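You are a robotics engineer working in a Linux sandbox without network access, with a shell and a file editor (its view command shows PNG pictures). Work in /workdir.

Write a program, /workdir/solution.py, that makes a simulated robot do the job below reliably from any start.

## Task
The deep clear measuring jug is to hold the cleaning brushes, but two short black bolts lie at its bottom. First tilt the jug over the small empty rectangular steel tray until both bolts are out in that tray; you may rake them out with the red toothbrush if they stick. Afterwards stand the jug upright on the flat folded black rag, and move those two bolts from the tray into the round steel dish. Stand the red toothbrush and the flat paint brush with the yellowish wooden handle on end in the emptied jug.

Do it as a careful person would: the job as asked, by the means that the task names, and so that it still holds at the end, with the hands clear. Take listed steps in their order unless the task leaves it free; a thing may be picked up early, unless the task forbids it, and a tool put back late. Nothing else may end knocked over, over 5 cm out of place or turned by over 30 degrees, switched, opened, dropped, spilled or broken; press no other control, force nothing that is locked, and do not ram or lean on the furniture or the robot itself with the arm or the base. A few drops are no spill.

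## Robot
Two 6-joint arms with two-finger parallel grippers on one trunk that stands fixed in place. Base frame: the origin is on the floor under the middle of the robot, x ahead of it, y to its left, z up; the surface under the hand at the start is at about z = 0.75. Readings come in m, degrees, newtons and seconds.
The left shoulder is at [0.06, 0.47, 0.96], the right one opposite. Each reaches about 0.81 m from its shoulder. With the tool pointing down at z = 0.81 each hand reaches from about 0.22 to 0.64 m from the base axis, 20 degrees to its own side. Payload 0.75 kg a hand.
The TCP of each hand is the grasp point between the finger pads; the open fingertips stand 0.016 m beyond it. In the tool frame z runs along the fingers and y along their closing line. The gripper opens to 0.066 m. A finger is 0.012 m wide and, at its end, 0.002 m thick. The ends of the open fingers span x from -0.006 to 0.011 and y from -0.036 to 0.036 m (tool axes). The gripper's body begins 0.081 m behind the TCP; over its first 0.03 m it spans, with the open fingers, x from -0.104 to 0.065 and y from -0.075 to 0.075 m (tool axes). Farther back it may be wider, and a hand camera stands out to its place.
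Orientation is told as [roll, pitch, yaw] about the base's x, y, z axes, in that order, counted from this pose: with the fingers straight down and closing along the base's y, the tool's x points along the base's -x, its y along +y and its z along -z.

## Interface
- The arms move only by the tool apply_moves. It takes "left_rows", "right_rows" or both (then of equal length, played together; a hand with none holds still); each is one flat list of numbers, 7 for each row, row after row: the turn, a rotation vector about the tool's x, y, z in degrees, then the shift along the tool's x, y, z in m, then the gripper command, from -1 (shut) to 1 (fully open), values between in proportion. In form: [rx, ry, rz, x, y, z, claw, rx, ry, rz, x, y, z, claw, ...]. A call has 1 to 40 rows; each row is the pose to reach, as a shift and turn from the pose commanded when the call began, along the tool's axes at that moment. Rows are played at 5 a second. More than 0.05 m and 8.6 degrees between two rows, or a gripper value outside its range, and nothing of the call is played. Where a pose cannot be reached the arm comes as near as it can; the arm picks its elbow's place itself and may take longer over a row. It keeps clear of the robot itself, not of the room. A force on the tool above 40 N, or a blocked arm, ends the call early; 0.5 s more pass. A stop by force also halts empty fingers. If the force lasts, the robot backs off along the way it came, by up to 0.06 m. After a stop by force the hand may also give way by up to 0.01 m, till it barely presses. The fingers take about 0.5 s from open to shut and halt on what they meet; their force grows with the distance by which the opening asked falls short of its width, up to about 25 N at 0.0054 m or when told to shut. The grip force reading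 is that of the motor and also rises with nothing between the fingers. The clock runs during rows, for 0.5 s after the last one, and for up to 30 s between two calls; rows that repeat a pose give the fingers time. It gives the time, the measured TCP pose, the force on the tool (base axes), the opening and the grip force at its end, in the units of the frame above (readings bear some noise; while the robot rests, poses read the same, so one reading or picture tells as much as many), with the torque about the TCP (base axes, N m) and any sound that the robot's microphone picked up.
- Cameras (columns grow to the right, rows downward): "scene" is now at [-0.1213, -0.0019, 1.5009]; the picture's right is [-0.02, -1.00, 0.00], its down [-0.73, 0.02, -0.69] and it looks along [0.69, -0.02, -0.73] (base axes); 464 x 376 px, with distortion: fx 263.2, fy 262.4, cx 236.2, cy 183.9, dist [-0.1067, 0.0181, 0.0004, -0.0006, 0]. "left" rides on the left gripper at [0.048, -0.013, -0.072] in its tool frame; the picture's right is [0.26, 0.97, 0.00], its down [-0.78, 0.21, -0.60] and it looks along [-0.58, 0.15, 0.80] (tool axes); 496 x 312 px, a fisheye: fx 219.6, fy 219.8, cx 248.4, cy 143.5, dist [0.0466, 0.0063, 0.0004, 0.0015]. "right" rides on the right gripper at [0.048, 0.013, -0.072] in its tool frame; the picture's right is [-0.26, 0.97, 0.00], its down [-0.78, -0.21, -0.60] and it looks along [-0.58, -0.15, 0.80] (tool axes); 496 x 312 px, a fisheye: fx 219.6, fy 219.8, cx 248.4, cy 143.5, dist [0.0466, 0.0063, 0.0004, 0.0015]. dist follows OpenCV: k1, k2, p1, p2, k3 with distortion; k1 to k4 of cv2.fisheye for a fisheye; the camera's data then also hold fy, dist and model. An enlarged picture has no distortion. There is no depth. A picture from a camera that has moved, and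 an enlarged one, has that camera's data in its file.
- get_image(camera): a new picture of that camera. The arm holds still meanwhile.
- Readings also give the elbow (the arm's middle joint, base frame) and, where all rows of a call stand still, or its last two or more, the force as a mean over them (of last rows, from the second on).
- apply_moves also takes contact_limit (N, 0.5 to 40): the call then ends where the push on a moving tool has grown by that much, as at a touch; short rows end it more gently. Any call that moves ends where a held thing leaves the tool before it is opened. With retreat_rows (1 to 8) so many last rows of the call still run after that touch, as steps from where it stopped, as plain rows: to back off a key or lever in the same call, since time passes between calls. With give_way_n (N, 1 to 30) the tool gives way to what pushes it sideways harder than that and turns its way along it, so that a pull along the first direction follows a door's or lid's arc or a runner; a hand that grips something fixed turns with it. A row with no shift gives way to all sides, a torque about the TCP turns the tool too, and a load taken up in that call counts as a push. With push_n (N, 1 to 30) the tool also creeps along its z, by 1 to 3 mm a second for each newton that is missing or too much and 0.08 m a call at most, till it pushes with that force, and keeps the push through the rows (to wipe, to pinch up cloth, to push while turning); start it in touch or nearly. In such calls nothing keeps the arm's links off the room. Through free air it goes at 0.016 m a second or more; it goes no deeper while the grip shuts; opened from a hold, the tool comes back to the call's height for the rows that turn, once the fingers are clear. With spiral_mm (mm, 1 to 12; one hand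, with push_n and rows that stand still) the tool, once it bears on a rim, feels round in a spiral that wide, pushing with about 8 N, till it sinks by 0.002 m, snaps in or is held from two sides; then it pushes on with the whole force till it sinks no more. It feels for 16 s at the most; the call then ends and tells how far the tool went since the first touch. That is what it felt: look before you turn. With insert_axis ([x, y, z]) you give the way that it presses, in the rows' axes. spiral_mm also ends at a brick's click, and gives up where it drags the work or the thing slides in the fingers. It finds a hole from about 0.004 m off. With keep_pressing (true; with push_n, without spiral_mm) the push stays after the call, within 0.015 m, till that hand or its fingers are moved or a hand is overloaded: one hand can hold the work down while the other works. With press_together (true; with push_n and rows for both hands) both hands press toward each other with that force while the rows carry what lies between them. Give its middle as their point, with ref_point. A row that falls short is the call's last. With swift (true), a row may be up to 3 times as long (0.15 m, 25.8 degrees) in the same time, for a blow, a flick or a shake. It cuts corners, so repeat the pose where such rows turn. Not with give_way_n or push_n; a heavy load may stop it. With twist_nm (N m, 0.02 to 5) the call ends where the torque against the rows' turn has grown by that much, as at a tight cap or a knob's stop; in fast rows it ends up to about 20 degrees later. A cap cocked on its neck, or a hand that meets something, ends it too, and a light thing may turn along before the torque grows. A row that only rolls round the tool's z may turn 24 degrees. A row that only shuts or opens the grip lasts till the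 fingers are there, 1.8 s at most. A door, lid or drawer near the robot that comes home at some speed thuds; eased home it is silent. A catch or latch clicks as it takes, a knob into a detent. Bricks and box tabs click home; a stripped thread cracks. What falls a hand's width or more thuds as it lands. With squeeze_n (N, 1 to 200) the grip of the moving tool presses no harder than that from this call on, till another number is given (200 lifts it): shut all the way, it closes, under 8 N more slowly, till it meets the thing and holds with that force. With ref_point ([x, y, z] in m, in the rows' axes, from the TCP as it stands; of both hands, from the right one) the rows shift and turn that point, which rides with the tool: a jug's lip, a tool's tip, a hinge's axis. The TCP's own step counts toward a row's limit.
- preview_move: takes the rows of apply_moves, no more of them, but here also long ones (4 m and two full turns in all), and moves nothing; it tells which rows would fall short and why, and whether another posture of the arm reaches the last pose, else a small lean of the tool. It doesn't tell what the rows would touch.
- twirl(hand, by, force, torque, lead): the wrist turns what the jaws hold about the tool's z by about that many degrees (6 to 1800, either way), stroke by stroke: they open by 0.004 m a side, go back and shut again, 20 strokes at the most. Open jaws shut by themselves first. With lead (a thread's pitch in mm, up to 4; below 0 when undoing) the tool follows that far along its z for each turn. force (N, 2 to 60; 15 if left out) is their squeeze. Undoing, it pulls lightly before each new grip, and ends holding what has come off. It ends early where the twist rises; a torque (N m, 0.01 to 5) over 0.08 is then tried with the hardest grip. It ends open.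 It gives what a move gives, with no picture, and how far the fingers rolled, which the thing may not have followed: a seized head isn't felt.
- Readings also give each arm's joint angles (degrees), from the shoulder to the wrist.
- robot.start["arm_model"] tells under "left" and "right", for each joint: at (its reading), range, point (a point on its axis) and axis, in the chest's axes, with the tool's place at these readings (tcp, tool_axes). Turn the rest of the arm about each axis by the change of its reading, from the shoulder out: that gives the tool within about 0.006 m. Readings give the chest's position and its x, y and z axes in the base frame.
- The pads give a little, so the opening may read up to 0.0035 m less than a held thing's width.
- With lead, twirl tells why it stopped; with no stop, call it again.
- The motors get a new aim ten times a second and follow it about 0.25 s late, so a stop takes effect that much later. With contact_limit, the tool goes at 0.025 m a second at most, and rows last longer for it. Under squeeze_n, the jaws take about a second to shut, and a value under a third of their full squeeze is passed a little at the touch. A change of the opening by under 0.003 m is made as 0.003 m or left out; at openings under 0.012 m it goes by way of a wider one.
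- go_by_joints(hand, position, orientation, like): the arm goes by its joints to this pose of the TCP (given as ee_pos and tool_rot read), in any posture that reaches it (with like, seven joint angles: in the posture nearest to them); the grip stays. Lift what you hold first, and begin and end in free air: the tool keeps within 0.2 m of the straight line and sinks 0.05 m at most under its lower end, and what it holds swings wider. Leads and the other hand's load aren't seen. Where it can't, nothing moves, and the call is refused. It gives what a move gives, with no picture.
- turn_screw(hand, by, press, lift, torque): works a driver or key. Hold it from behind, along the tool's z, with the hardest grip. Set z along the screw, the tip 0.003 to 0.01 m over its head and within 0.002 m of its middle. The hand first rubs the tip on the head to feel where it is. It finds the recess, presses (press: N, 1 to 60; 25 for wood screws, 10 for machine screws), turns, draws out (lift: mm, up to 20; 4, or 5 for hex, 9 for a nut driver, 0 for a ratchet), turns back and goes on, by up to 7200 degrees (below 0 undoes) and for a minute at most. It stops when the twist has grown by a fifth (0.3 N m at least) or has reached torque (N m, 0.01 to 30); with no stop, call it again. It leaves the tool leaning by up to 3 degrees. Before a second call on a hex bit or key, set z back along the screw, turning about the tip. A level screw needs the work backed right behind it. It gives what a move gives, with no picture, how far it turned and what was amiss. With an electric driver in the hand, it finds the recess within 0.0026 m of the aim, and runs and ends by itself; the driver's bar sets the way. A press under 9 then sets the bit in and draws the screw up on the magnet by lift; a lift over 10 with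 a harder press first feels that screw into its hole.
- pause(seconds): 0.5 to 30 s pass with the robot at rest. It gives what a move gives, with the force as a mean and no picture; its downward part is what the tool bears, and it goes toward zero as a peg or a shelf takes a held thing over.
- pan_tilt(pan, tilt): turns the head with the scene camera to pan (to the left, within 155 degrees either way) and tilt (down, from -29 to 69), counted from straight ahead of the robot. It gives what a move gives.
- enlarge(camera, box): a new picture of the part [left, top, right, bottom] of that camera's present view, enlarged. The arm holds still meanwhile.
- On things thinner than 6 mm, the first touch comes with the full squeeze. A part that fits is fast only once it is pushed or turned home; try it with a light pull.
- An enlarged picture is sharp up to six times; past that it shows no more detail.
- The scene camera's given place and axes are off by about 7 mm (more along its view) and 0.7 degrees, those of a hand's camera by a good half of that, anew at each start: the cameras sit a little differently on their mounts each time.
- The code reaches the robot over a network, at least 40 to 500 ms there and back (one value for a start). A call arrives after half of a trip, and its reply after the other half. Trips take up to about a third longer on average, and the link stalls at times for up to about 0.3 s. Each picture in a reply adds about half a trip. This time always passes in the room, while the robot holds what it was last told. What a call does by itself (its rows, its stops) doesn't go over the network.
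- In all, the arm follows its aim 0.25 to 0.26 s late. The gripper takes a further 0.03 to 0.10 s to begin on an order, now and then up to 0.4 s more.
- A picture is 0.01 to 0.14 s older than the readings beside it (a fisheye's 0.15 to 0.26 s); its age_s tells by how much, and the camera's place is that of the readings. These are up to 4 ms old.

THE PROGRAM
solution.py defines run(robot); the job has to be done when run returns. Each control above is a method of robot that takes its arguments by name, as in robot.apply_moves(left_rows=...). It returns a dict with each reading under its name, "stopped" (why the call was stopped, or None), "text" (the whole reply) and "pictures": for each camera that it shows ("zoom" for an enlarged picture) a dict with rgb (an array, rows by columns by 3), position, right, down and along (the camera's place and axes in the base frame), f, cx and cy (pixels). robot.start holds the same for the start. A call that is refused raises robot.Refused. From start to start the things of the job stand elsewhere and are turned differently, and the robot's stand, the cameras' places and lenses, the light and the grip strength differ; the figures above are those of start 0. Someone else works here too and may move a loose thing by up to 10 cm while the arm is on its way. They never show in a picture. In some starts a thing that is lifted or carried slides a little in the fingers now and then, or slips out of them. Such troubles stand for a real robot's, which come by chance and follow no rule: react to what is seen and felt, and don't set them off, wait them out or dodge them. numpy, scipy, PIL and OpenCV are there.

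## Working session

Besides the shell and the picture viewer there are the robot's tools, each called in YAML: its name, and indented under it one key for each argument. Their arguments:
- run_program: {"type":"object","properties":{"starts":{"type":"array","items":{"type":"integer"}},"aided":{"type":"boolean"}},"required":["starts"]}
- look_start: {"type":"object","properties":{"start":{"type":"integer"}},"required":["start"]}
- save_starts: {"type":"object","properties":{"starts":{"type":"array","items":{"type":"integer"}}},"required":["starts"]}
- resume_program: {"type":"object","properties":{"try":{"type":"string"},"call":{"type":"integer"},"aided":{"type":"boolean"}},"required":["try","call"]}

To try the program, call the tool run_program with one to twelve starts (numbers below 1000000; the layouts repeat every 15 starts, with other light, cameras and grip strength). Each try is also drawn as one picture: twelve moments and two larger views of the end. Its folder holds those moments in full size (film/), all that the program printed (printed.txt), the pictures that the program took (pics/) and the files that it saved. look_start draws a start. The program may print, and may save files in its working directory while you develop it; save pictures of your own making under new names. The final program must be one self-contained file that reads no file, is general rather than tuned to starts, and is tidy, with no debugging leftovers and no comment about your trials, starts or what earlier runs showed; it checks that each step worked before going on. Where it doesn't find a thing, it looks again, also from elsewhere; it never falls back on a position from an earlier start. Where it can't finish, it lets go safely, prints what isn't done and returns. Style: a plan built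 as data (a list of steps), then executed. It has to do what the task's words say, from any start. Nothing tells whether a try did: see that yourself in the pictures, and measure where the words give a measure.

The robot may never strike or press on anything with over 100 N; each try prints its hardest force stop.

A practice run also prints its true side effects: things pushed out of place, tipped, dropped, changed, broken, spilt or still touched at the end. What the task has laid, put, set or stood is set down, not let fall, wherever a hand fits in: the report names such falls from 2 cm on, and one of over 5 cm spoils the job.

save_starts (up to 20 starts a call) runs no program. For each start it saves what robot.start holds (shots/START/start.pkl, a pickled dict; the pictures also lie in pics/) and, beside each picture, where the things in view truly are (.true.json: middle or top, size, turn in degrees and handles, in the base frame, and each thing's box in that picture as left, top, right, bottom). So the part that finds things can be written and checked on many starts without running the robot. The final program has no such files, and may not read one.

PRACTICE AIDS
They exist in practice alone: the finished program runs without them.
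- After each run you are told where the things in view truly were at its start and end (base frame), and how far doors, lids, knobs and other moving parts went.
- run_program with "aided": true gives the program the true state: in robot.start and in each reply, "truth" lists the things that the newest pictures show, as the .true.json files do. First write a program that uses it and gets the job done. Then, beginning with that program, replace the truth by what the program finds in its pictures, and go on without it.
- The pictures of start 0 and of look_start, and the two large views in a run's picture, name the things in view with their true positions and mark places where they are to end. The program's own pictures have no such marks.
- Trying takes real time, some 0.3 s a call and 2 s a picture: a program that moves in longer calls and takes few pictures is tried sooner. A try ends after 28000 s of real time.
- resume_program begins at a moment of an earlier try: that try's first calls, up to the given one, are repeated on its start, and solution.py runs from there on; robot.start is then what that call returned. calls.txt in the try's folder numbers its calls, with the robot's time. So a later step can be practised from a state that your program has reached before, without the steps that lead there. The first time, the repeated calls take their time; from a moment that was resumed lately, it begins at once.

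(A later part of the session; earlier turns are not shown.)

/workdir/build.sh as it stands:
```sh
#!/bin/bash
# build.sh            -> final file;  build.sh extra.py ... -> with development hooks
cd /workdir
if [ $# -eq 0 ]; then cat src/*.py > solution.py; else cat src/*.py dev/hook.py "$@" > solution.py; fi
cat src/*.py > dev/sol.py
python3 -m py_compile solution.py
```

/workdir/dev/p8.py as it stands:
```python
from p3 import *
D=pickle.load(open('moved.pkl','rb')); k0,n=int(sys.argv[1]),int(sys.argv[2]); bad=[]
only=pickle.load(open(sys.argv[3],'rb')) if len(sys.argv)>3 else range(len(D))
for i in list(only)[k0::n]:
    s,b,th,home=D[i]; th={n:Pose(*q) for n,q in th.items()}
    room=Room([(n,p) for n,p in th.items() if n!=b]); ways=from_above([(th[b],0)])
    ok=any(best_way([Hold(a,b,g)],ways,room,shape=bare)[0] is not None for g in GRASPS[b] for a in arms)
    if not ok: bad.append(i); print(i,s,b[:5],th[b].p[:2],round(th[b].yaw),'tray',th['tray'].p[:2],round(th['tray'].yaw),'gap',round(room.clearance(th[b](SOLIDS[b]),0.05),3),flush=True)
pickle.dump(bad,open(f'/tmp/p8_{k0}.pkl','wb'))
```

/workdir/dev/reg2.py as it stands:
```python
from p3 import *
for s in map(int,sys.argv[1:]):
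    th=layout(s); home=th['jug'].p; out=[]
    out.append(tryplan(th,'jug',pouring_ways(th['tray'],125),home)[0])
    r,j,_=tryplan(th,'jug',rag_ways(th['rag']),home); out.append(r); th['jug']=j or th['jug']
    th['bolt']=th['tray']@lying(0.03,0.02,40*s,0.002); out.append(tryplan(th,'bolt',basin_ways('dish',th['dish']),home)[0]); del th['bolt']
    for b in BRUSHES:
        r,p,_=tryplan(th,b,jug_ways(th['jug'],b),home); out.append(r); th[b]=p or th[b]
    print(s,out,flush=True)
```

```bash
cd /workdir && grep -n -B32 "no way" runs/030_start7/out.txt | cut -c1-260; cat dev/hook.py
```

```text
23-   spot rag 1 (0.382,0.220,0.750 yaw 7 tilt 0) 0.91
24-   spot jug 1 (0.451,0.002,0.750 yaw 90 tilt 0) 0.54
25-   spot toothbrush 1 (0.342,-0.074,0.750 yaw -83 tilt 0) 0.74
26-   spot paint brush 1 (0.274,-0.098,0.750 yaw -138 tilt 0) 0.85
27-< take_stock cpu 20
28-> locate
29-> locate rag jug
30-> finds_again rag
31-   spot rag 1 (0.382,0.220,0.750 yaw 7 tilt 0) 0.91
32-> finds_again jug
33-   spot jug 1 (0.451,0.003,0.750 yaw 90 tilt 0) 0.62
34-> fetch jug
35-   holds jug 3 [(2.0, 'r', 0), (1.9, 'r', 0.1), (1.6, 'r', 0.4)]
36-> take jug
37-  #45 t=98.0 r n=3 p=[ 0.261 -0.631  1.1  ] z=[ 0.   -0.02 -1.  ] q=[-39. -19. 102.   0.  97.  -4.] w=0.0311 gf=0.0 F=[1.4, -1.3, 2.3]
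38-  #46 t=103.1 r n=22 p=[ 0.375 -0.091  0.872] z=[ 0.97  0.   -0.26] q=[ 71.  36. 110. -95.  68. 147.] w=0.0311 gf=0.0 F=[-3.9, -11.8, 6.4]
39-> finds_again jug
40-   spot jug 2 (0.451,0.003,0.750 yaw 90 tilt 0) 0.64
41-  #49 t=106.0 r n=4 p=[ 0.389 -0.093  0.869] z=[ 0.97 -0.   -0.26] q=[ 69.  36. 109. -97.  67. 147.] w=0.0311 gf=0.1 F=[-6.6, -11.1, 6.0]
42-> finds_again jug
43-   spot jug 2 (0.451,0.003,0.750 yaw 89 tilt 0) 0.63
44-  #52 t=109.1 r n=5 p=[ 0.42  -0.091  0.86 ] z=[ 0.97 -0.01 -0.26] q=[ 66.  39. 104. -99.  65. 146.] w=0.0311 gf=0.2 F=[-6.8, -11.5, 5.6]
45-  #53 t=110.1 r n=2 p=[ 0.422 -0.093  0.859] z=[ 0.96 -0.02 -0.26] q=[ 65.  39. 104. -99.  65. 146.] w=0.0311 gf=0.0 F=[-1.7, -2.2, 5.0]
46-  #54 t=111.1 r n=2 p=[ 0.42  -0.094  0.858] z=[ 0.96 -0.02 -0.26] q=[ 65.  39. 105. -99.  65. 146.] w=0.0311 gf=0.1 F=[3.0, 4.9, 3.3]
47-  #55 t=112.0 r n=2 p=[ 0.42  -0.092  0.86 ] z=[ 0.97 -0.01 -0.26] q=[ 66.  39. 104. -99.  65. 146.] w=0.0311 gf=0.0 F=[-3.4, -10.7, 4.3]
48-  #56 t=113.6 r n=5 p=[ 0.445 -0.093  0.853] z=[ 0.97 -0.01 -0.26] q=[  62.   41.  102. -102.   63.  146.] w=0.0311 gf=0.0 F=[-7.7, -11.4, 6.6]
49-  #57 t=115.0 r n=3 p=[ 0.446 -0.092  0.853] z=[ 0.97 -0.01 -0.26] q=[  62.   42.  102. -102.   63.  146.] w=0.0092 gf=33.0 F=[-6.4, -11.0, 4.7]
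50-  #58 t=116.8 r n=6 p=[ 0.446 -0.094  0.895] z=[ 0.97 -0.01 -0.26] q=[ 62.  35. 103. -99.  62. 139.] w=0.0092 gf=33.0 F=[7.0, 14.3, -12.7]
51-> check_hold
52-   seat change mm [1.4 0.5 3.4] deg [-0.4 -0.5  1.9]
53-> put rag
54-> bring rag
55:While trying to stand the jug upright on the rag: the hand finds no way with the jug.


# ---- development only
import pickle as _pk, time as _time
_LOG=[]
np.set_printoptions(suppress=True,linewidth=200,precision=3)
_call=Rig.call
def _logged(self,control,**a):
    r=_call(self,control,**a); _logged.n+=1
    if control in('apply_moves','go_by_joints'):
        for h in HANDS:
            if h+'_rows' in a or a.get('hand')==h:
                arm=self.arms[h]; P=arm.pose
                print(f"  #{_logged.n} t={r['clock']} {h[0]} n={len(a.get(h+'_rows',[]))//7} p={P.p.round(4)} z={P.R[:,2].round(2)} q={arm.angles.round()} w={r[h+'_gripper_width']} gf={r[h+'_finger_force']} F={r[h+'_ft_force']}",
                      *[l for l in r['text'].split('\n') if not l.startswith(('left_','right_','chest','head','clock','left joints','right joints'))])
    if r.get('pictures'):
        cam=a['camera']; pic=next(iter(r['pictures'].values())); e=self.eye(cam)
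        _LOG.append(dict(n=_logged.n,cam=cam,pic=pic,eye=(e.p,e.R),truth=r.get('truth'),tag=_logged.tag,
                         read={k:v for k,v in self.reading.items() if k not in('pictures','truth','text')},
                         errors={h:x.errors.copy() for h,x in self.arms.items()},head=self.head_error.copy()))
    return r
_logged.n=0; _logged.tag=''
Rig.call=_logged
_calibrate=calibrate
def calibrate(views,shots,shifts):
    t=_time.process_time(); out=_calibrate(views,shots,shifts)
    print('shifts',shifts,'\nhead',out[0].round(2),'\nright',out[1]['right'].round(2),'\nleft',out[1]['left'].round(2),'\nsupport',out[2],'cpu',round(_time.process_time()-t,1))
    return out
def _save(): _pk.dump(_LOG,open('log.pkl','wb'))
import builtins as _b
_out=None
def print(*a,**k):
    global _out
    if _out is None: _out=open('out.txt','w')
    _b.print(*a,**k,file=_out,flush=True)
```

```bash
cd /workdir && grep -n -B8 -A8 "fell short" runs/030_start3/out.txt | cut -c1-330;  grep -n -B8 -A3 "fell short" runs/030_start7/out.txt | cut -c1-330; grep -n -A12 "fell short" runs/030_start0/out.txt | cut -c1-330; grep -rl "fell short" runs/02[1-8]*/out.txt
```

```text
301-   spot paint brush 1 (0.358,-0.016,0.750 yaw -96 tilt 0) 0.86
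302-> fetch paint brush
303-   holds paint brush 343 [(1.6, 'l', 0.2), (1.1, 'l', 0.8666666666666667), (0.5, 'l', 0.6666666666666666)]
304-> take paint brush
305-  #213 t=449.6 l n=24 p=[0.359 0.071 0.779] z=[-0.08 -0.46 -0.88] q=[ 45.  36.  98.  41.  35. -85.] w=0.032 gf=0.0 F=[4.0, -2.1, 5.3]
306-> finds_again paint brush
307-   spot paint brush 2 (0.359,-0.016,0.750 yaw -97 tilt 0) 0.8
308-  #216 t=453.4 l n=6 p=[0.366 0.063 0.789] z=[-0.07 -0.49 -0.87] q=[ 44.  36.  97.  42.  35. -88.] w=0.032 gf=0.1 F=[-3.1, 2.4, -9.4]
309:While trying to stand the paint brush in the jug: the left arm fell short of its aim.
310-> recover
311-> let_go
312-  #217 t=458.9 l n=24 p=[0.26  0.629 1.102] z=[ 0. -0. -1.] q=[-38. -19. 102.   0.  96.  -6.] w=0.032 gf=0.1 F=[-8.5, -7.3, -12.0]
313-> take_stock
314-   spot tray 1 (0.429,-0.276,0.750 yaw -179 tilt 0) 0.97
315-   spot dish 1 (0.711,-0.211,0.750 yaw 0 tilt 0) 0.91
316-   spot rag 1 (0.340,0.343,0.750 yaw -62 tilt 0) 0.86
317-   spot jug 1 (0.368,0.295,0.756 yaw 112 tilt 0) 0.54
250-  #185 t=357.0 l n=3 p=[ 0.358 -0.048  0.771] z=[-0.38 -0.54 -0.75] q=[  48.   60.   58.   48.   61. -115.] w=0.0151 gf=33.0 F=[19.5, -21.0, -2.8]
251-      truly [0.315, -0.092, 0.756] -138.0 tilt 7 believed (0.315,-0.089,0.750 yaw -137 tilt 0)
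252-  #186 t=359.3 l n=8 p=[ 0.39 -0.05  0.82] z=[-0.38 -0.54 -0.75] q=[  46.   61.   46.   44.   70. -109.] w=0.0151 gf=32.6 F=[-22.2, 20.8, 2.9]
253-      truly [0.347, -0.094, 0.805] -138.0 tilt 7 believed (0.347,-0.091,0.799 yaw -137 tilt 0)
254-> check_hold
255-< fetch paint brush cpu 10
256-  #187 t=361.5 l n=8 p=[ 0.389 -0.05   0.849] z=[-0.39 -0.54 -0.74] q=[  46.   59.   44.   44.   74. -106.] w=0.0151 gf=33.3 F=[-2.1, 1.2, -9.9]
257-      truly [0.346, -0.095, 0.835] -139.0 tilt 7 believed (0.346,-0.091,0.829 yaw -138 tilt 1)
258:While trying to stand the paint brush in the jug: the left arm fell short of its aim.
259-> recover
260-> let_go
261-> check_hold
242:While trying to stand the paint brush in the jug: the left arm fell short of its aim.
243-> recover
244-> let_go
245-> check_hold
246-> put
247-> bring
248-  #176 t=375.4 l n=9 p=[ 0.387 -0.037  0.819] z=[ 0.61 -0.22 -0.76] q=[ 66.  44.  78. -52.  37.  86.] w=0.0154 gf=25.1 F=[1.8, -6.4, 4.5]
249-      truly [0.453, -0.053, 0.805] -19.0 tilt 1 believed (0.444,-0.058,0.800 yaw -20 tilt 1)
250-> check_hold
251-  #177 t=376.4 l n=2 p=[ 0.387 -0.034  0.815] z=[ 0.6  -0.22 -0.77] q=[ 66.  44.  79. -51.  36.  85.] w=0.0154 gf=24.6 F=[2.6, -5.7, 3.8]
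252-      truly [0.452, -0.05, 0.8] -20.0 tilt 0 believed (0.443,-0.055,0.795 yaw -20 tilt 0)
253-  #178 t=378.3 l n=6 p=[ 0.386 -0.033  0.782] z=[ 0.6  -0.22 -0.77] q=[ 66.  48.  79. -56.  34.  90.] w=0.0154 gf=24.8 F=[-6.0, 13.6, 6.8]
254-      truly [0.451, -0.049, 0.767] -20.0 tilt 0 believed (0.443,-0.054,0.762 yaw -20 tilt 0)
runs/023_start45/out.txt
```

```bash
cd /workdir && ./build.sh && cd dev && export OMP_NUM_THREADS=1 OPENBLAS_NUM_THREADS=1 && (python3 reg2.py 0 1 2 3 4 5 6 7 > o1.txt & python3 reg2.py 8 9 10 11 12 13 14 > o2.txt; wait); cat o1.txt o2.txt; (python3 p8.py 0 2 > o1.txt & python3 p8.py 1 2 > o2.txt; wait); cat o1.txt o2.txt; cd .. && ./build.sh dev/dbg.py
```

```text
0 ['direct m3.4', 'direct m3.5', 'direct m3.3', 'direct m3.5', 'detour(c0.7) m3.5']
1 ['direct m3.4', 'detour(c0.0) m3.8', 'direct m3.2', 'detour(c0.0) m3.8', 'direct m3.5']
2 ['direct m3.4', 'direct m3.6', 'direct m3.1', 'direct m3.5', 'direct m2.7']
3 ['direct m3.4', 'detour(c0.0) m3.8', 'direct m3.4', 'direct m3.8', 'detour(c2.6) m3.8']
4 ['direct m3.4', 'direct m3.5', 'direct m3.5', 'direct m2.4', 'detour(c0.2) m3.5']
5 ['direct m3.4', 'detour(c0.0) m3.6', 'direct m3.3', 'detour(c2.0) m3.8', 'detour(c0.2) m3.8']
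6 ['direct m3.4', 'detour(c0.0) m3.8', 'direct m3.0', 'direct m3.3', 'detour(c0.0) m3.8']
7 ['direct m3.4', 'direct m3.2', 'direct m3.1', 'direct m3.1', 'direct m3.0']
8 ['direct m3.4', 'direct m3.8', 'direct m3.2', 'direct m3.5', 'detour(c2.6) m3.5']
9 ['direct m3.4', 'direct m4.0', 'direct m3.2', 'direct m3.5', 'direct m3.0']
10 ['direct m3.4', 'direct m3.8', 'direct m3.2', 'detour(c2.0) m3.6', 'direct m2.9']
11 ['direct m3.3', 'direct m3.9', 'detour(c0.3) m3.4', 'direct m3.5', 'detour(c0.2) m3.7']
12 ['direct m3.4', 'direct m3.9', 'direct m3.6', 'direct m3.6', 'direct m3.2']
13 ['direct m3.4', 'direct m3.7', 'direct m3.1', 'direct m3.2', 'direct m2.7']
14 ['direct m3.4', 'direct m3.7', 'direct m3.2', 'direct m3.3', 'direct m2.6']
340 14 tooth [ 0.256 -0.145] -94 tray [ 0.43 -0.28] 0 gap 0.008
87 3 paint [ 0.269 -0.286] -105 tray [ 0.43 -0.28] 0 gap 0.013
91 3 paint [ 0.26  -0.297] -97 tray [ 0.43 -0.28] 0 gap 0.027
95 3 paint [ 0.272 -0.285] -88 tray [ 0.43 -0.28] 0 gap 0.021
```

run_program:
  starts: [69,70,71,72,73,74,75,76,77,78,79,80]
  aided: true

```text
start 69: the program ran to its end; ended at 596 s after 282 calls; force stops 0; side effects: none; picture: runs/031_start69/film.png
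truly, at the start (base frame, m): measuring jug middle [0.45, -0.065, 0.822], turned -90.0 degrees; small steel tray middle [0.43, -0.33, 0.766], turned -90.0 degrees; folded dark rag middle [0.352, 0.149, 0.757], turned -24.0 degrees; short bolt middle [0.45, -0.042, 0.759], turned -90.0 degrees; steel parts dish middle [0.723, -0.218, 0.771], turned 21.0 degrees; short bolt middle [0.45, -0.082, 0.759], turned -90.0 degrees; old toothbrush middle [0.34, -0.141, 0.757], turned -90.0 degrees; parts brush middle [0.257, -0.156, 0.754], turned -93.0 degrees
truly, at the end (base frame, m): measuring jug middle [0.412, 0.116, 0.827], turned -61.0 degrees; small steel tray middle [0.43, -0.33, 0.766], turned -90.0 degrees; folded dark rag middle [0.352, 0.149, 0.757], turned -24.0 degrees; short bolt middle [0.721, -0.199, 0.769], turned -142.0 degrees; steel parts dish middle [0.723, -0.218, 0.771], turned 21.0 degrees; short bolt middle [0.712, -0.235, 0.769], turned 0.0 degrees; old toothbrush middle [0.386, 0.095, 0.84], turned 60.0 degrees; parts brush middle [0.429, 0.159, 0.833], turned -132.0 degrees; green cloth middle [0.437, -0.555, 0.762], its own corners [[0.346, -0.58, 0.751], [0.424, -0.632, 0.751], [0.491, -0.522, 0.751], [0.333, -0.525, 0.751]], 46% lying open; unwashed fork leg middle [0.283, -0.888, 0.772], turned -90.0 degrees; red screwdriver middle [0.527, 0.68, 0.77], turned -32.0 degrees
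truly, parts that move: blow gun trigger turns from 0 (shut) to 20 (open) degrees: -0 at the start, -0 to -0 on the way, -0 at the end
The job is done.
END clock 596.1 calls 282 pictures 121 cpu 194

start 70: the program ran to its end; ended at 747 s after 331 calls; force stops 0; side effects: none; picture: runs/031_start70/film.png
truly, at the start (base frame, m): measuring jug middle [0.45, -0.115, 0.822], turned -90.0 degrees; small steel tray middle [0.43, -0.38, 0.766], turned -90.0 degrees; folded dark rag middle [0.336, 0.141, 0.757], turned -75.0 degrees; short bolt middle [0.45, -0.093, 0.759], turned -90.0 degrees; steel parts dish middle [0.744, -0.264, 0.771], turned -90.0 degrees; short bolt middle [0.45, -0.133, 0.759], turned -90.0 degrees; old toothbrush middle [0.292, -0.106, 0.757], turned -146.0 degrees; parts brush middle [0.28, -0.257, 0.754], turned -90.0 degrees; 14 mm socket middle [0.573, 0.568, 0.769], turned -90.0 degrees; red screwdriver middle [0.527, 0.63, 0.77], turned -32.0 degrees; club hammer middle [0.662, 0.707, 0.789], turned -163.0 degrees; blue pliers middle [0.623, 0.642, 0.764], turned 16.0 degrees; fork leg middle [0.625, 0.296, 0.772], turned -103.0 degrees; ratchet handle middle [0.579, 0.722, 0.804], turned -165.0 degrees; blue pliers handle middle [0.6, 0.657, 0.763], turned to 0.0 degrees (shut 0.0, open 30.0); T-handle socket wrench middle [0.638, 0.627, 0.765], turned -149.0 degrees
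truly, at the end (base frame, m): measuring jug middle [0.355, 0.079, 0.827], turned -60.0 degrees; small steel tray middle [0.43, -0.38, 0.766], turned -90.0 degrees; folded dark rag middle [0.336, 0.141, 0.757], turned -75.0 degrees; short bolt middle [0.766, -0.271, 0.769], turned -161.0 degrees; steel parts dish middle [0.744, -0.264, 0.771], turned -90.0 degrees; short bolt middle [0.724, -0.264, 0.769], turned 178.0 degrees; old toothbrush middle [0.365, 0.059, 0.837], turned 108.0 degrees; parts brush middle [0.359, 0.124, 0.832], turned -111.0 degrees; green cloth middle [0.437, -0.606, 0.762], its own corners [[0.346, -0.63, 0.751], [0.424, -0.682, 0.751], [0.491, -0.572, 0.751], [0.333, -0.575, 0.751]], 46% lying open; red screwdriver middle [0.527, 0.63, 0.77], turned -32.0 degrees; unwashed fork leg middle [0.283, -0.938, 0.772], turned -90.0 degrees; ratchet handle middle [0.579, 0.722, 0.804], turned -165.0 degrees; club hammer middle [0.662, 0.707, 0.789], turned -163.0 degrees
truly, parts that move: blue pliers handle turns from 0 (shut) to 30 (open) degrees: 0 at the start, 0 to 0 on the way, 0 at the end; blow gun trigger turns from 0 (shut) to 20 (open) degrees: -0 at the start, -0 to -0 on the way, -0 at the end
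While trying to stand the toothbrush in the jug: the right arm was stopped: stopped in row 5 (right hand): the held thing left the tool; the commanded pose is now the measured one.
The job is done.
END clock 746.7 calls 331 pictures 139 cpu 257

start 71: the program ran to its end; ended at 821 s after 337 calls; force stops 0; side effects: none; picture: runs/031_start71/film.png
truly, at the start (base frame, m): measuring jug middle [0.45, 0.085, 0.822], turned -90.0 degrees; small steel tray middle [0.43, -0.18, 0.766], turned -90.0 degrees; folded dark rag middle [0.33, 0.436, 0.757], turned -80.0 degrees; steel parts dish middle [0.61, 0.06, 0.771], turned -92.0 degrees; old toothbrush middle [0.34, 0.008, 0.757], turned -90.0 degrees; parts brush middle [0.268, 0.023, 0.754], turned 130.0 degrees
truly, at the end (base frame, m): measuring jug middle [0.349, 0.37, 0.827], turned -43.0 degrees; small steel tray middle [0.43, -0.18, 0.766], turned -90.0 degrees; folded dark rag middle [0.33, 0.436, 0.757], turned -80.0 degrees; short bolt middle [0.611, 0.077, 0.769], turned -59.0 degrees; steel parts dish middle [0.61, 0.06, 0.771], turned -92.0 degrees; short bolt middle [0.594, 0.057, 0.769], turned 146.0 degrees; old toothbrush middle [0.317, 0.348, 0.84], turned 60.0 degrees; parts brush middle [0.363, 0.405, 0.832], turned -145.0 degrees; unwashed fork leg middle [0.283, -0.738, 0.772], turned -90.0 degrees; fork inner tube middle [0.372, -0.79, 0.762], turned 0.0 degrees; fork inner tube middle [0.412, -0.79, 0.762], turned 0.0 degrees; fork spring middle [0.457, -0.8, 0.758], turned 0.0 degrees; green cloth middle [0.437, -0.406, 0.762], its own corners [[0.346, -0.43, 0.751], [0.424, -0.482, 0.751], [0.491, -0.372, 0.751], [0.333, -0.375, 0.751]], 46%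 lying open; fork spring middle [0.485, -0.8, 0.758], turned 0.0 degrees
The job is done.
END clock 821.4 calls 337 pictures 129 cpu 435

start 72: the program ran to its end; ended at 620 s after 291 calls; force stops 0; side effects: none; picture: runs/031_start72/film.png
truly, at the start (base frame, m): measuring jug middle [0.45, -0.065, 0.822], turned -90.0 degrees; small steel tray middle [0.43, -0.33, 0.766], turned -90.0 degrees; folded dark rag middle [0.361, 0.134, 0.757], turned 179.0 degrees; steel parts dish middle [0.62, -0.09, 0.771], turned -169.0 degrees; old toothbrush middle [0.295, -0.047, 0.757], turned 132.0 degrees; parts brush middle [0.28, -0.207, 0.754], turned -90.0 degrees
truly, at the end (base frame, m): measuring jug middle [0.318, 0.134, 0.827], turned -8.0 degrees; small steel tray middle [0.43, -0.33, 0.766], turned -90.0 degrees; folded dark rag middle [0.366, 0.134, 0.757], turned 179.0 degrees; short bolt middle [0.609, -0.107, 0.769], turned -149.0 degrees; steel parts dish middle [0.62, -0.09, 0.771], turned -169.0 degrees; short bolt middle [0.585, -0.075, 0.769], turned -172.0 degrees; old toothbrush middle [0.319, 0.127, 0.833], turned 173.0 degrees; parts brush middle [0.302, 0.158, 0.834], turned 104.0 degrees; green cloth middle [0.437, -0.555, 0.762], its own corners [[0.346, -0.58, 0.751], [0.424, -0.632, 0.751], [0.491, -0.522, 0.751], [0.333, -0.525, 0.751]], 46% lying open; unwashed fork leg middle [0.283, -0.888, 0.772], turned -90.0 degrees; red screwdriver middle [0.527, 0.68, 0.77], turned -32.0 degrees
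The job is done.
END clock 619.9 calls 291 pictures 125 cpu 215

start 73: the program ran to its end; ended at 700 s after 309 calls; force stops 0; side effects: none; picture: runs/031_start73/film.png
truly, at the start (base frame, m): measuring jug middle [0.45, -0.115, 0.822], turned -90.0 degrees; small steel tray middle [0.43, -0.38, 0.766], turned -90.0 degrees; folded dark rag middle [0.399, 0.237, 0.757], turned -109.0 degrees; short bolt middle [0.45, -0.092, 0.759], turned -90.0 degrees; steel parts dish middle [0.715, -0.173, 0.771], turned -26.0 degrees; old toothbrush middle [0.292, -0.109, 0.757], turned 166.0 degrees; parts brush middle [0.28, -0.257, 0.754], turned -90.0 degrees
truly, at the end (base frame, m): measuring jug middle [0.382, 0.175, 0.827], turned -59.0 degrees; small steel tray middle [0.43, -0.38, 0.766], turned -90.0 degrees; folded dark rag middle [0.399, 0.237, 0.757], turned -109.0 degrees; short bolt middle [0.706, -0.185, 0.769], turned 20.0 degrees; steel parts dish middle [0.715, -0.173, 0.771], turned -26.0 degrees; short bolt middle [0.685, -0.177, 0.769], turned -146.0 degrees; old toothbrush middle [0.37, 0.149, 0.838], turned 87.0 degrees; parts brush middle [0.408, 0.192, 0.832], turned -177.0 degrees; green cloth middle [0.437, -0.605, 0.762], its own corners [[0.346, -0.63, 0.751], [0.424, -0.682, 0.751], [0.491, -0.572, 0.751], [0.333, -0.575, 0.751]], 46% lying open; red screwdriver middle [0.527, 0.63, 0.77], turned -32.0 degrees; unwashed fork leg middle [0.283, -0.938, 0.772], turned -90.0 degrees
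truly, parts that move: blue pliers handle turns from 0 (shut) to 30 (open) degrees: 0 at the start, 0 to 0 on the way, 0 at the end; blow gun trigger turns from 0 (shut) to 20 (open) degrees: -0 at the start, -0 to -0 on the way, -0 at the end
While trying to stand the paint brush in the jug: the left arm was stopped: stopped in row 5 (left hand): the held thing left the tool; the commanded pose is now the measured one.
The job is done.
END clock 700.3 calls 309 pictures 133 cpu 220

start 74: the program ran to its end; ended at 818 s after 338 calls; force stops 0; side effects: none; picture: runs/031_start74/film.png
truly, at the start (base frame, m): measuring jug middle [0.45, -0.015, 0.822], turned -90.0 degrees; small steel tray middle [0.43, -0.28, 0.766], turned -90.0 degrees; folded dark rag middle [0.445, 0.23, 0.757], turned -87.0 degrees; steel parts dish middle [0.629, -0.037, 0.771], turned 3.0 degrees; old toothbrush middle [0.34, -0.092, 0.757], turned -90.0 degrees; parts brush middle [0.287, -0.087, 0.754], turned -83.0 degrees
truly, at the end (base frame, m): measuring jug middle [0.451, 0.165, 0.827], turned -60.0 degrees; small steel tray middle [0.431, -0.279, 0.766], turned -90.0 degrees; folded dark rag middle [0.445, 0.23, 0.757], turned -87.0 degrees; short bolt middle [0.617, -0.049, 0.769], turned -140.0 degrees; steel parts dish middle [0.629, -0.037, 0.771], turned 3.0 degrees; short bolt middle [0.631, -0.054, 0.769], turned 49.0 degrees; old toothbrush middle [0.422, 0.146, 0.84], turned 60.0 degrees; parts brush middle [0.477, 0.193, 0.833], turned -154.0 degrees; unwashed fork leg middle [0.283, -0.838, 0.772], turned -90.0 degrees; green cloth middle [0.437, -0.506, 0.762], its own corners [[0.346, -0.53, 0.751], [0.424, -0.582,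 0.751], [0.491, -0.472, 0.751], [0.333, -0.475, 0.751]], 46% lying open; red screwdriver middle [0.527, 0.73, 0.77], turned -32.0 degrees; fork inner tube middle [0.372, -0.89, 0.762], turned 0.0 degrees
truly, parts that move: blow gun trigger turns from 0 (shut) to 20 (open) degrees: -0 at the start, -0 to -0 on the way, -0 at the end
While trying to move the first bolt into the dish: the right arm was stopped: stopped in row 1 (right hand): the held thing left the tool; the commanded pose is now the measured one.
The job is done.
END clock 818.1 calls 338 pictures 153 cpu 262

start 75: the program ran to its end; ended at 823 s after 383 calls; force stops 0; side effects: none; picture: runs/031_start75/film.png
truly, at the start (base frame, m): measuring jug middle [0.45, -0.115, 0.822], turned -90.0 degrees; small steel tray middle [0.43, -0.38, 0.766], turned -90.0 degrees; folded dark rag middle [0.397, 0.259, 0.757], turned -101.0 degrees; short bolt middle [0.45, -0.092, 0.759], turned -90.0 degrees; steel parts dish middle [0.725, -0.239, 0.771], turned -97.0 degrees; short bolt middle [0.45, -0.132, 0.759], turned -90.0 degrees; old toothbrush middle [0.34, -0.191, 0.757], turned -90.0 degrees; parts brush middle [0.27, -0.205, 0.754], turned -125.0 degrees
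truly, at the end (base frame, m): measuring jug middle [0.389, 0.195, 0.827], turned -58.0 degrees; small steel tray middle [0.43, -0.38, 0.766], turned -90.0 degrees; folded dark rag middle [0.396, 0.258, 0.757], turned -101.0 degrees; short bolt middle [0.744, -0.235, 0.769], turned 3.0 degrees; steel parts dish middle [0.725, -0.239, 0.771], turned -97.0 degrees; short bolt middle [0.706, -0.243, 0.769], turned 173.0 degrees; old toothbrush middle [0.363, 0.175, 0.84], turned 62.0 degrees; parts brush middle [0.41, 0.227, 0.832], turned -149.0 degrees; green cloth middle [0.437, -0.605, 0.762], its own corners [[0.346, -0.63, 0.751], [0.424, -0.682, 0.751], [0.491, -0.572, 0.751], [0.333, -0.575, 0.751]], 46% lying open; red screwdriver middle [0.527, 0.63, 0.77], turned -32.0 degrees; ratchet handle middle [0.579, 0.722, 0.804], turned -165.0 degrees; club hammer middle [0.662, 0.707, 0.789], turned -163.0 degrees
truly, parts that move: blow gun trigger turns from 0 (shut) to 20 (open) degrees: -0 at the start, -0 to -0 on the way, -0 at the end
While trying to stand the paint brush in the jug: the fingers missed the paint brush.
While trying to stand the paint brush in the jug: the left arm was stopped: stopped in row 9 (left hand): the held thing left the tool; the commanded pose is now the measured one.
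While trying to stand the paint brush in the jug: the right arm fell short of its aim.
The job is done.
END clock 823.2 calls 383 pictures 165 cpu 264

start 76: the program ran to its end; ended at 762 s after 314 calls; force stops 0; side effects: none; picture: runs/031_start76/film.png
truly, at the start (base frame, m): measuring jug middle [0.45, -0.015, 0.822], turned -90.0 degrees; small steel tray middle [0.43, -0.28, 0.766], turned -90.0 degrees; folded dark rag middle [0.349, 0.315, 0.757], turned -55.0 degrees; short bolt middle [0.45, 0.007, 0.759], turned -90.0 degrees; steel parts dish middle [0.631, -0.041, 0.771], turned 134.0 degrees; old toothbrush middle [0.283, 0.012, 0.757], turned 150.0 degrees; parts brush middle [0.256, -0.165, 0.754], turned -112.0 degrees
truly, at the end (base frame, m): measuring jug middle [0.397, 0.272, 0.827], turned -2.0 degrees; small steel tray middle [0.43, -0.28, 0.766], turned -90.0 degrees; folded dark rag middle [0.349, 0.314, 0.757], turned -55.0 degrees; short bolt middle [0.614, -0.028, 0.769], turned 30.0 degrees; steel parts dish middle [0.631, -0.041, 0.771], turned 134.0 degrees; short bolt middle [0.619, -0.053, 0.769], turned -143.0 degrees; old toothbrush middle [0.374, 0.238, 0.84], turned 73.0 degrees; parts brush middle [0.404, 0.299, 0.832], turned -133.0 degrees; unwashed fork leg middle [0.283, -0.838, 0.772], turned -90.0 degrees; green cloth middle [0.437, -0.506, 0.762], its own corners [[0.346, -0.53, 0.751], [0.424, -0.582, 0.751], [0.491, -0.472, 0.751], [0.333, -0.475, 0.751]], 46% lying open; red screwdriver middle [0.527, 0.73, 0.77], turned -32.0 degrees; fork inner tube middle [0.372, -0.89, 0.762], turned 0.0 degrees
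truly, parts that move: blue pliers handle turns from 0 (shut) to 30 (open) degrees: 0 at the start, 0 to 0 on the way, 0 at the end; blow gun trigger turns from 0 (shut) to 20 (open) degrees: -0 at the start, -0 to -0 on the way, -0 at the end
The job is done.
END clock 762.4 calls 314 pictures 127 cpu 261

start 77: the program ran to its end; ended at 699 s after 320 calls; force stops 0; side effects: none; picture: runs/031_start77/film.png
truly, at the start (base frame, m): measuring jug middle [0.45, -0.115, 0.822], turned -90.0 degrees; small steel tray middle [0.43, -0.38, 0.766], turned -90.0 degrees; folded dark rag middle [0.362, 0.16, 0.757], turned 18.0 degrees; short bolt middle [0.45, -0.092, 0.759], turned -90.0 degrees; steel parts dish middle [0.713, -0.179, 0.771], turned -47.0 degrees; short bolt middle [0.45, -0.132, 0.759], turned -90.0 degrees; old toothbrush middle [0.34, -0.191, 0.757], turned -90.0 degrees; parts brush middle [0.28, -0.257, 0.754], turned -90.0 degrees; 14 mm socket middle [0.572, 0.569, 0.769], turned -90.0 degrees; red screwdriver middle [0.527, 0.63, 0.77], turned -32.0 degrees; club hammer middle [0.662, 0.707, 0.789], turned -163.0 degrees; fork leg middle [0.625, 0.296, 0.772], turned -103.0 degrees; blue pliers middle [0.623, 0.642, 0.764], turned 16.0 degrees; ratchet handle middle [0.579, 0.722, 0.804], turned -165.0 degrees; blue pliers handle middle [0.6, 0.657, 0.763], turned to 0.0 degrees (shut 0.0, open 30.0)
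truly, at the end (base frame, m): measuring jug middle [0.422, 0.166, 0.827], turned -59.0 degrees; small steel tray middle [0.43, -0.38, 0.766], turned -90.0 degrees; folded dark rag middle [0.362, 0.16, 0.757], turned 18.0 degrees; short bolt middle [0.701, -0.193, 0.769], turned -142.0 degrees; steel parts dish middle [0.713, -0.179, 0.771], turned -47.0 degrees; short bolt middle [0.692, -0.178, 0.769], turned -151.0 degrees; old toothbrush middle [0.399, 0.144, 0.84], turned 61.0 degrees; parts brush middle [0.43, 0.21, 0.833], turned -129.0 degrees; green cloth middle [0.437, -0.605, 0.762], its own corners [[0.346, -0.63, 0.751], [0.424, -0.682, 0.751], [0.491, -0.572, 0.751], [0.333, -0.575, 0.751]], 46% lying open; red screwdriver middle [0.527, 0.63, 0.77], turned -32.0 degrees; unwashed fork leg middle [0.283, -0.938, 0.772], turned -90.0 degrees; ratchet handle middle [0.579, 0.722, 0.804], turned -165.0 degrees; club hammer middle [0.662, 0.707, 0.789], turned -163.0 degrees
truly, parts that move: blue pliers handle turns from 0 (shut) to 30 (open) degrees: 0 at the start, 0 to 0 on the way, 0 at the end; blow gun trigger turns from 0 (shut) to 20 (open) degrees: -0 at the start, -0 to -0 on the way, -0 at the end
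The job is done.
END clock 698.6 calls 320 pictures 127 cpu 240

start 78: the program ran to its end; ended at 717 s after 299 calls; force stops 0; side effects: none; picture: runs/031_start78/film.png
truly, at the start (base frame, m): measuring jug middle [0.45, -0.015, 0.822], turned -90.0 degrees; small steel tray middle [0.43, -0.28, 0.766], turned -90.0 degrees; folded dark rag middle [0.349, 0.338, 0.757], turned -61.0 degrees; short bolt middle [0.45, 0.007, 0.759], turned -90.0 degrees; steel parts dish middle [0.711, -0.215, 0.771], turned -90.0 degrees; short bolt middle [0.45, -0.033, 0.759], turned -90.0 degrees; old toothbrush middle [0.281, -0.036, 0.757], turned -125.0 degrees; parts brush middle [0.239, -0.225, 0.754], turned -89.0 degrees; green cloth middle [0.437, -0.506, 0.762], its own corners [[0.346, -0.53, 0.751], [0.424, -0.582, 0.751], [0.491, -0.472, 0.751], [0.333, -0.475, 0.751]], 46% lying open
truly, at the end (base frame, m): measuring jug middle [0.376, 0.271, 0.827], turned -69.0 degrees; small steel tray middle [0.43, -0.28, 0.766], turned -90.0 degrees; folded dark rag middle [0.349, 0.338, 0.757], turned -61.0 degrees; short bolt middle [0.696, -0.226, 0.769], turned -169.0 degrees; steel parts dish middle [0.711, -0.215, 0.771], turned -90.0 degrees; short bolt middle [0.725, -0.208, 0.769], turned -147.0 degrees; old toothbrush middle [0.363, 0.25, 0.84], turned 77.0 degrees; parts brush middle [0.392, 0.314, 0.833], turned -130.0 degrees; unwashed fork leg middle [0.283, -0.838, 0.772], turned -90.0 degrees; green cloth middle [0.437, -0.506, 0.762], its own corners [[0.346, -0.53, 0.751], [0.424, -0.582, 0.751], [0.491, -0.472, 0.751], [0.333, -0.475, 0.751]], 46% lying open; red screwdriver middle [0.527, 0.73, 0.77], turned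 -32.0 degrees; fork inner tube middle [0.372, -0.89, 0.762], turned 0.0 degrees
truly, parts that move: blow gun trigger turns from 0 (shut) to 20 (open) degrees: -0 at the start, -0 to -0 on the way, -0 at the end
The job is done.
END clock 717.2 calls 299 pictures 127 cpu 209

start 79: the program ran to its end; ended at 772 s after 337 calls; force stops 0; side effects: none; picture: runs/031_start79/film.png
truly, at the start (base frame, m): measuring jug middle [0.45, -0.015, 0.822], turned -90.0 degrees; small steel tray middle [0.43, -0.28, 0.766], turned -90.0 degrees; folded dark rag middle [0.36, 0.291, 0.757], turned -129.0 degrees; steel parts dish middle [0.631, -0.071, 0.771], turned 11.0 degrees; old toothbrush middle [0.291, 0.008, 0.757], turned 141.0 degrees; parts brush middle [0.279, -0.106, 0.754], turned -155.0 degrees
truly, at the end (base frame, m): measuring jug middle [0.334, 0.24, 0.827], turned -54.0 degrees; small steel tray middle [0.43, -0.28, 0.766], turned -90.0 degrees; folded dark rag middle [0.357, 0.292, 0.757], turned -130.0 degrees; short bolt middle [0.661, -0.081, 0.769], turned 22.0 degrees; steel parts dish middle [0.631, -0.071, 0.771], turned 11.0 degrees; short bolt middle [0.619, -0.084, 0.769], turned -145.0 degrees; old toothbrush middle [0.307, 0.217, 0.84], turned 61.0 degrees; parts brush middle [0.354, 0.274, 0.833], turned -145.0 degrees; unwashed fork leg middle [0.283, -0.838, 0.772], turned -90.0 degrees; green cloth middle [0.437, -0.506, 0.762], its own corners [[0.346, -0.53, 0.751], [0.424, -0.582, 0.751], [0.491, -0.472, 0.751], [0.333, -0.475, 0.751]], 46% lying open; red screwdriver middle [0.527, 0.73, 0.77], turned -32.0 degrees; fork inner tube middle [0.372, -0.89, 0.762], turned 0.0 degrees
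While trying to move the first bolt into the dish: the right arm was stopped: stopped in row 7 (right hand): the held thing left the tool; the commanded pose is now the measured one.
The job is done.
END clock 772.4 calls 337 pictures 135 cpu 217

start 80: the program ran to its end; ended at 736 s after 321 calls; force stops 0; side effects: none; picture: runs/031_start80/film.png
truly, at the start (base frame, m): measuring jug middle [0.45, -0.015, 0.822], turned -90.0 degrees; small steel tray middle [0.43, -0.28, 0.766], turned -90.0 degrees; folded dark rag middle [0.343, 0.282, 0.757], turned 167.0 degrees; steel parts dish middle [0.642, -0.065, 0.771], turned -93.0 degrees; old toothbrush middle [0.295, 0.038, 0.757], turned 0.0 degrees; parts brush middle [0.276, -0.117, 0.754], turned 176.0 degrees
truly, at the end (base frame, m): measuring jug middle [0.306, 0.284, 0.827], turned -41.0 degrees; small steel tray middle [0.43, -0.28, 0.766], turned -90.0 degrees; folded dark rag middle [0.344, 0.282, 0.757], turned 167.0 degrees; short bolt middle [0.621, -0.065, 0.769], turned -159.0 degrees; steel parts dish middle [0.642, -0.065, 0.771], turned -93.0 degrees; short bolt middle [0.627, -0.08, 0.769], turned 28.0 degrees; old toothbrush middle [0.281, 0.258, 0.84], turned 73.0 degrees; parts brush middle [0.312, 0.328, 0.833], turned -120.0 degrees; unwashed fork leg middle [0.283, -0.838, 0.772], turned -90.0 degrees; green cloth middle [0.437, -0.506, 0.762], its own corners [[0.346, -0.53, 0.751], [0.424, -0.582, 0.751], [0.491, -0.472, 0.751], [0.333, -0.475, 0.751]], 46% lying open; red screwdriver middle [0.527, 0.73, 0.77], turned -32.0 degrees; fork inner tube middle [0.372, -0.89, 0.762], turned 0.0 degrees
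The job is done.
END clock 735.6 calls 321 pictures 129 cpu 249
```

```bash
cd /workdir && grep -h -A1 "shown" runs/031_start*/out.txt | grep -v "^--" | paste - - | cut -c1-170; grep -n -B22 "fingers missed" runs/031_start75/out.txt | cut -c1-210; echo ......; grep -n -B9 -A6 "fell short" runs/031_start75/out.txt | cut -c1-300; grep -n "cpu" runs/031_start71/out.txt
```

```text
   shown toothbrush [0.53 0.05] line [0.351 0.002 1.021] lean 2	   seat change mm [ 0.4 -0.1 -0.9] deg [-0.2  2.  -0.3]
   shown paint brush [0.51 0.25] line [ 0.348 -0.053  1.014] lean 2	   seat change mm [ 0.6 -0.1 -4. ] deg [ 1.1 -2.1  1.2]
   shown toothbrush [0.51 0.04] line [0.349 0.001 1.027] lean 3	   seat change mm [ 2.2  0.4 -0.1] deg [-0.  -3.5  0.1]
   shown paint brush [0.46 0.29] line [ 0.349 -0.001  1.023] lean 1	   seat change mm [ 0.7  0.6 -0.8] deg [-1.  -1.8 -1.1]
   shown toothbrush [0.57 0.04] line [0.352 0.104 1.017] lean 3	   seat change mm [ 3.3  0.  -2.7] deg [-0.1  2.9 -0.3]
   shown paint brush [0.54 0.26] line [0.349 0.15  1.015] lean 1	   seat change mm [-0.  -0.7 -1.6] deg [ 1.  -0.4  1.3]
   shown toothbrush [0.52 0.02] line [ 0.353 -0.003  1.017] lean 0	   seat change mm [ 3.6 -0.2 -0.5] deg [-0.2 -0.4 -0.3]
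   shown paint brush [0.52 0.15] line [ 0.349 -0.103  1.012] lean 1	   seat change mm [ 2.8  0.6 -3. ] deg [0.4 0.6 0.3]
   shown toothbrush [0.56 0.03] line [ 0.354 -0.002  1.016] lean 1	   seat change mm [ 2.5 -0.4 -1.3] deg [0.2 0.5 0.2]
   shown paint brush [0.53 0.33] line [0.35  0.054 1.024] lean 1	   seat change mm [2.7 0.2 1.3] deg [ 1.  -0.5  1.1]
   shown toothbrush [0.59 0.07] line [0.352 0.002 1.022] lean 3	   seat change mm [ 1.8 -0.1 -1.5] deg [-0.1  2.1 -0.5]
   shown paint brush [0.59 0.3 ] line [ 0.348 -0.     1.017] lean 1	   seat change mm [-0.3 -0.4 -2.3] deg [1.1 0.  1.2]
   shown toothbrush [0.51 0.05] line [0.351 0.004 1.023] lean 3	   seat change mm [ 1.  -0.6 -0. ] deg [-0.1  2.4 -0. ]
   shown paint brush [0.56 0.24] line [0.349 0.101 1.027] lean 3	   seat change mm [ 0.7 -0.3 -0. ] deg [ 0.1 -2.   0.1]
   shown toothbrush [0.26 0.29] line [0.349 0.139 1.025] lean 19	   seat change mm [-0.  0.  0.] deg [0. 0. 0.]
   shown paint brush [0.52 0.27] line [0.35  0.05  1.015] lean 1	   seat change mm [ 0.9  0.2 -0.7] deg [ 0.9 -0.8  0.9]
   shown toothbrush [0.52 0.06] line [0.353 0.004 1.016] lean 2	   seat change mm [2.5 0.1 0.2] deg [0.  1.7 0.1]
   shown paint brush [0.52 0.3 ] line [0.349 0.051 1.015] lean 2	   seat change mm [ 1.3 -0.  -1. ] deg [ 1.3 -1.5  1.5]
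   shown toothbrush [0.4  0.06] line [0.351 0.15  1.018] lean 5	   seat change mm [-0.  0.  0.] deg [0. 0. 0.]
   shown paint brush [0.52 0.27] line [0.348 0.101 1.015] lean 2	   seat change mm [-0.1 -0.9 -0.1] deg [ 1.1 -1.3  1.5]
   shown toothbrush [0.46 0.09] line [0.354 0.054 1.021] lean 4	   seat change mm [ 1.4 -0.  -1.5] deg [ 0.1  3.1 -0.6]
   shown paint brush [0.5  0.32] line [0.351 0.051 1.016] lean 1	   seat change mm [ 0.8  0.  -0.6] deg [ 0.8 -0.5  0.8]
   shown toothbrush [0.6  0.04] line [0.301 0.203 1.021] lean 4	   seat change mm [-0.6  0.2 -1.1] deg [-0.7  3.3 -0.9]
   shown paint brush [0.52 0.29] line [0.301 0.202 1.015] lean 2	   seat change mm [-1.   0.3 -1.1] deg [0.3 1.2 0.4]
319-> finds_again jug
320-   spot jug 1 (0.374,0.204,0.756 yaw 121 tilt 0) 0.63
321-> finds_again paint brush
322-   spot paint brush 1 (0.257,-0.208,0.750 yaw -124 tilt 0) 0.76
323-> fetch paint brush
324-   holds paint brush 147 [(0.6, 'r', 0.6666666666666666), (0.4, 'r', 0.8666666666666667), (0.1, 'r', 0.8066666666666666)]
325-> take paint brush
326-  #255 t=535.3 r n=3 p=[ 0.258 -0.631  1.106] z=[ 0.02 -0.01 -1.  ] q=[-39. -20. 102.   2.  94.  -4.] w=0.0315 gf=0.1 F=[-3.1, 2.4, -5.2]
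327-  #256 t=540.6 r n=23 p=[ 0.316 -0.138  0.804] z=[-0.47 -0.45 -0.76] q=[ 50.  54.  61.   6. 101. 170.] w=0.0315 gf=0.1 F=[2.0, 3.6, 4.1]
328-> finds_again paint brush
329-   spot paint brush 2 (0.258,-0.208,0.750 yaw -126 tilt 0) 0.72
330-  #259 t=543.6 r n=5 p=[ 0.313 -0.144  0.793] z=[-0.48 -0.44 -0.75] q=[ 50.  54.  64.   6.  99. 171.] w=0.0315 gf=0.2 F=[10.0, 12.8, -6.3]
331-> finds_again paint brush
332-   spot paint brush 2 (0.258,-0.208,0.750 yaw -126 tilt 0) 0.7
333-  #262 t=546.8 r n=4 p=[ 0.303 -0.155  0.778] z=[-0.49 -0.44 -0.75] q=[ 50.  53.  69.   7.  95. 171.] w=0.0315 gf=0.1 F=[14.5, 17.1, -9.1]
334-  #263 t=547.8 r n=2 p=[ 0.302 -0.154  0.778] z=[-0.49 -0.44 -0.75] q=[ 50.  53.  69.   7.  95. 171.] w=0.0315 gf=0.0 F=[4.6, 4.8, -7.9]
335-  #264 t=548.9 r n=2 p=[ 0.304 -0.152  0.781] z=[-0.49 -0.44 -0.76] q=[ 50.  53.  69.   7.  95. 171.] w=0.0315 gf=0.0 F=[0.9, 2.7, -6.6]
336-  #265 t=550.5 r n=4 p=[ 0.302 -0.156  0.777] z=[-0.49 -0.44 -0.75] q=[ 50.  53.  70.   7.  94. 171.] w=0.0315 gf=0.1 F=[3.3, 2.9, -1.3]
337-  #266 t=552.1 r n=5 p=[ 0.298 -0.159  0.772] z=[-0.48 -0.43 -0.76] q=[ 50.  52.  72.   7.  92. 171.] w=0.0316 gf=0.3 F=[13.7, 15.3, -7.8]
338-  #267 t=553.2 r n=2 p=[ 0.297 -0.159  0.775] z=[-0.48 -0.43 -0.76] q=[ 50.  52.  72.   7.  92. 171.] w=0.0315 gf=0.1 F=[12.4, 13.4, -9.1]
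339-  #268 t=554.6 r n=3 p=[ 0.296 -0.16   0.777] z=[-0.49 -0.44 -0.75] q=[ 50.  52.  72.   7.  93. 171.] w=0.0 gf=16.2 F=[1.4, 2.7, -6.6]
340-      truly [0.267, -0.202, 0.754] -119.0 tilt 1 believed (0.256,-0.209,0.752 yaw -126 tilt 1)
341:While trying to stand the paint brush in the jug: the fingers missed the paint brush.
......
389-> locate jug paint brush
390-> finds_again jug
391-   spot jug 1 (0.374,0.204,0.756 yaw 121 tilt 0) 0.62
392-> finds_again paint brush
393-   spot paint brush 1 (0.310,-0.194,0.750 yaw -115 tilt 0) 0.81
394-> fetch paint brush
395-   holds paint brush 204 [(1.3, 'r', 0.0), (1.1, 'r', 0.2), (0.8, 'r', 0.8666666666666667)]
396-> take paint brush
397-  #303 t=633.2 r n=24 p=[ 0.305 -0.216  1.002] z=[-0.38 -0.64 -0.67] q=[ 50.  30.  70.  -7. 123. 142.] w=0.032 gf=0.0 F=[-18.1, -22.7, -13.7] right hand out of reach, approached as far as the arm can: row 16 (row 16: joint 5 at its end (1 is at the shoulder); short by 0.037 m and 8.0 degrees)
398:While trying to stand the paint brush in the jug: the right arm fell short of its aim.
399-> recover
400-> let_go
401-  #304 t=637.1 r n=16 p=[ 0.256 -0.631  1.122] z=[-0.02 -0.04 -1.  ] q=[-37. -19.  98.  -1.  98.  -2.] w=0.032 gf=0.0 F=[-7.8, 6.4, -8.9]
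402-> take_stock
403-   spot tray 1 (0.415,-0.382,0.750 yaw 180 tilt 0) 0.91
404-   spot dish 1 (0.713,-0.245,0.750 yaw 0 tilt 0) 0.91
19:support [125, 159, 155, 75, 202, 189, 143, 234, 111, 198] cpu 28.5
27:< take_stock cpu 29
183:< fetch bolt cpu 93
263:< fetch bolt cpu 107
309:< fetch toothbrush cpu 14
401:< fetch paint brush cpu 53
461:END clock 821.4 calls 337 pictures 129 cpu 435
```

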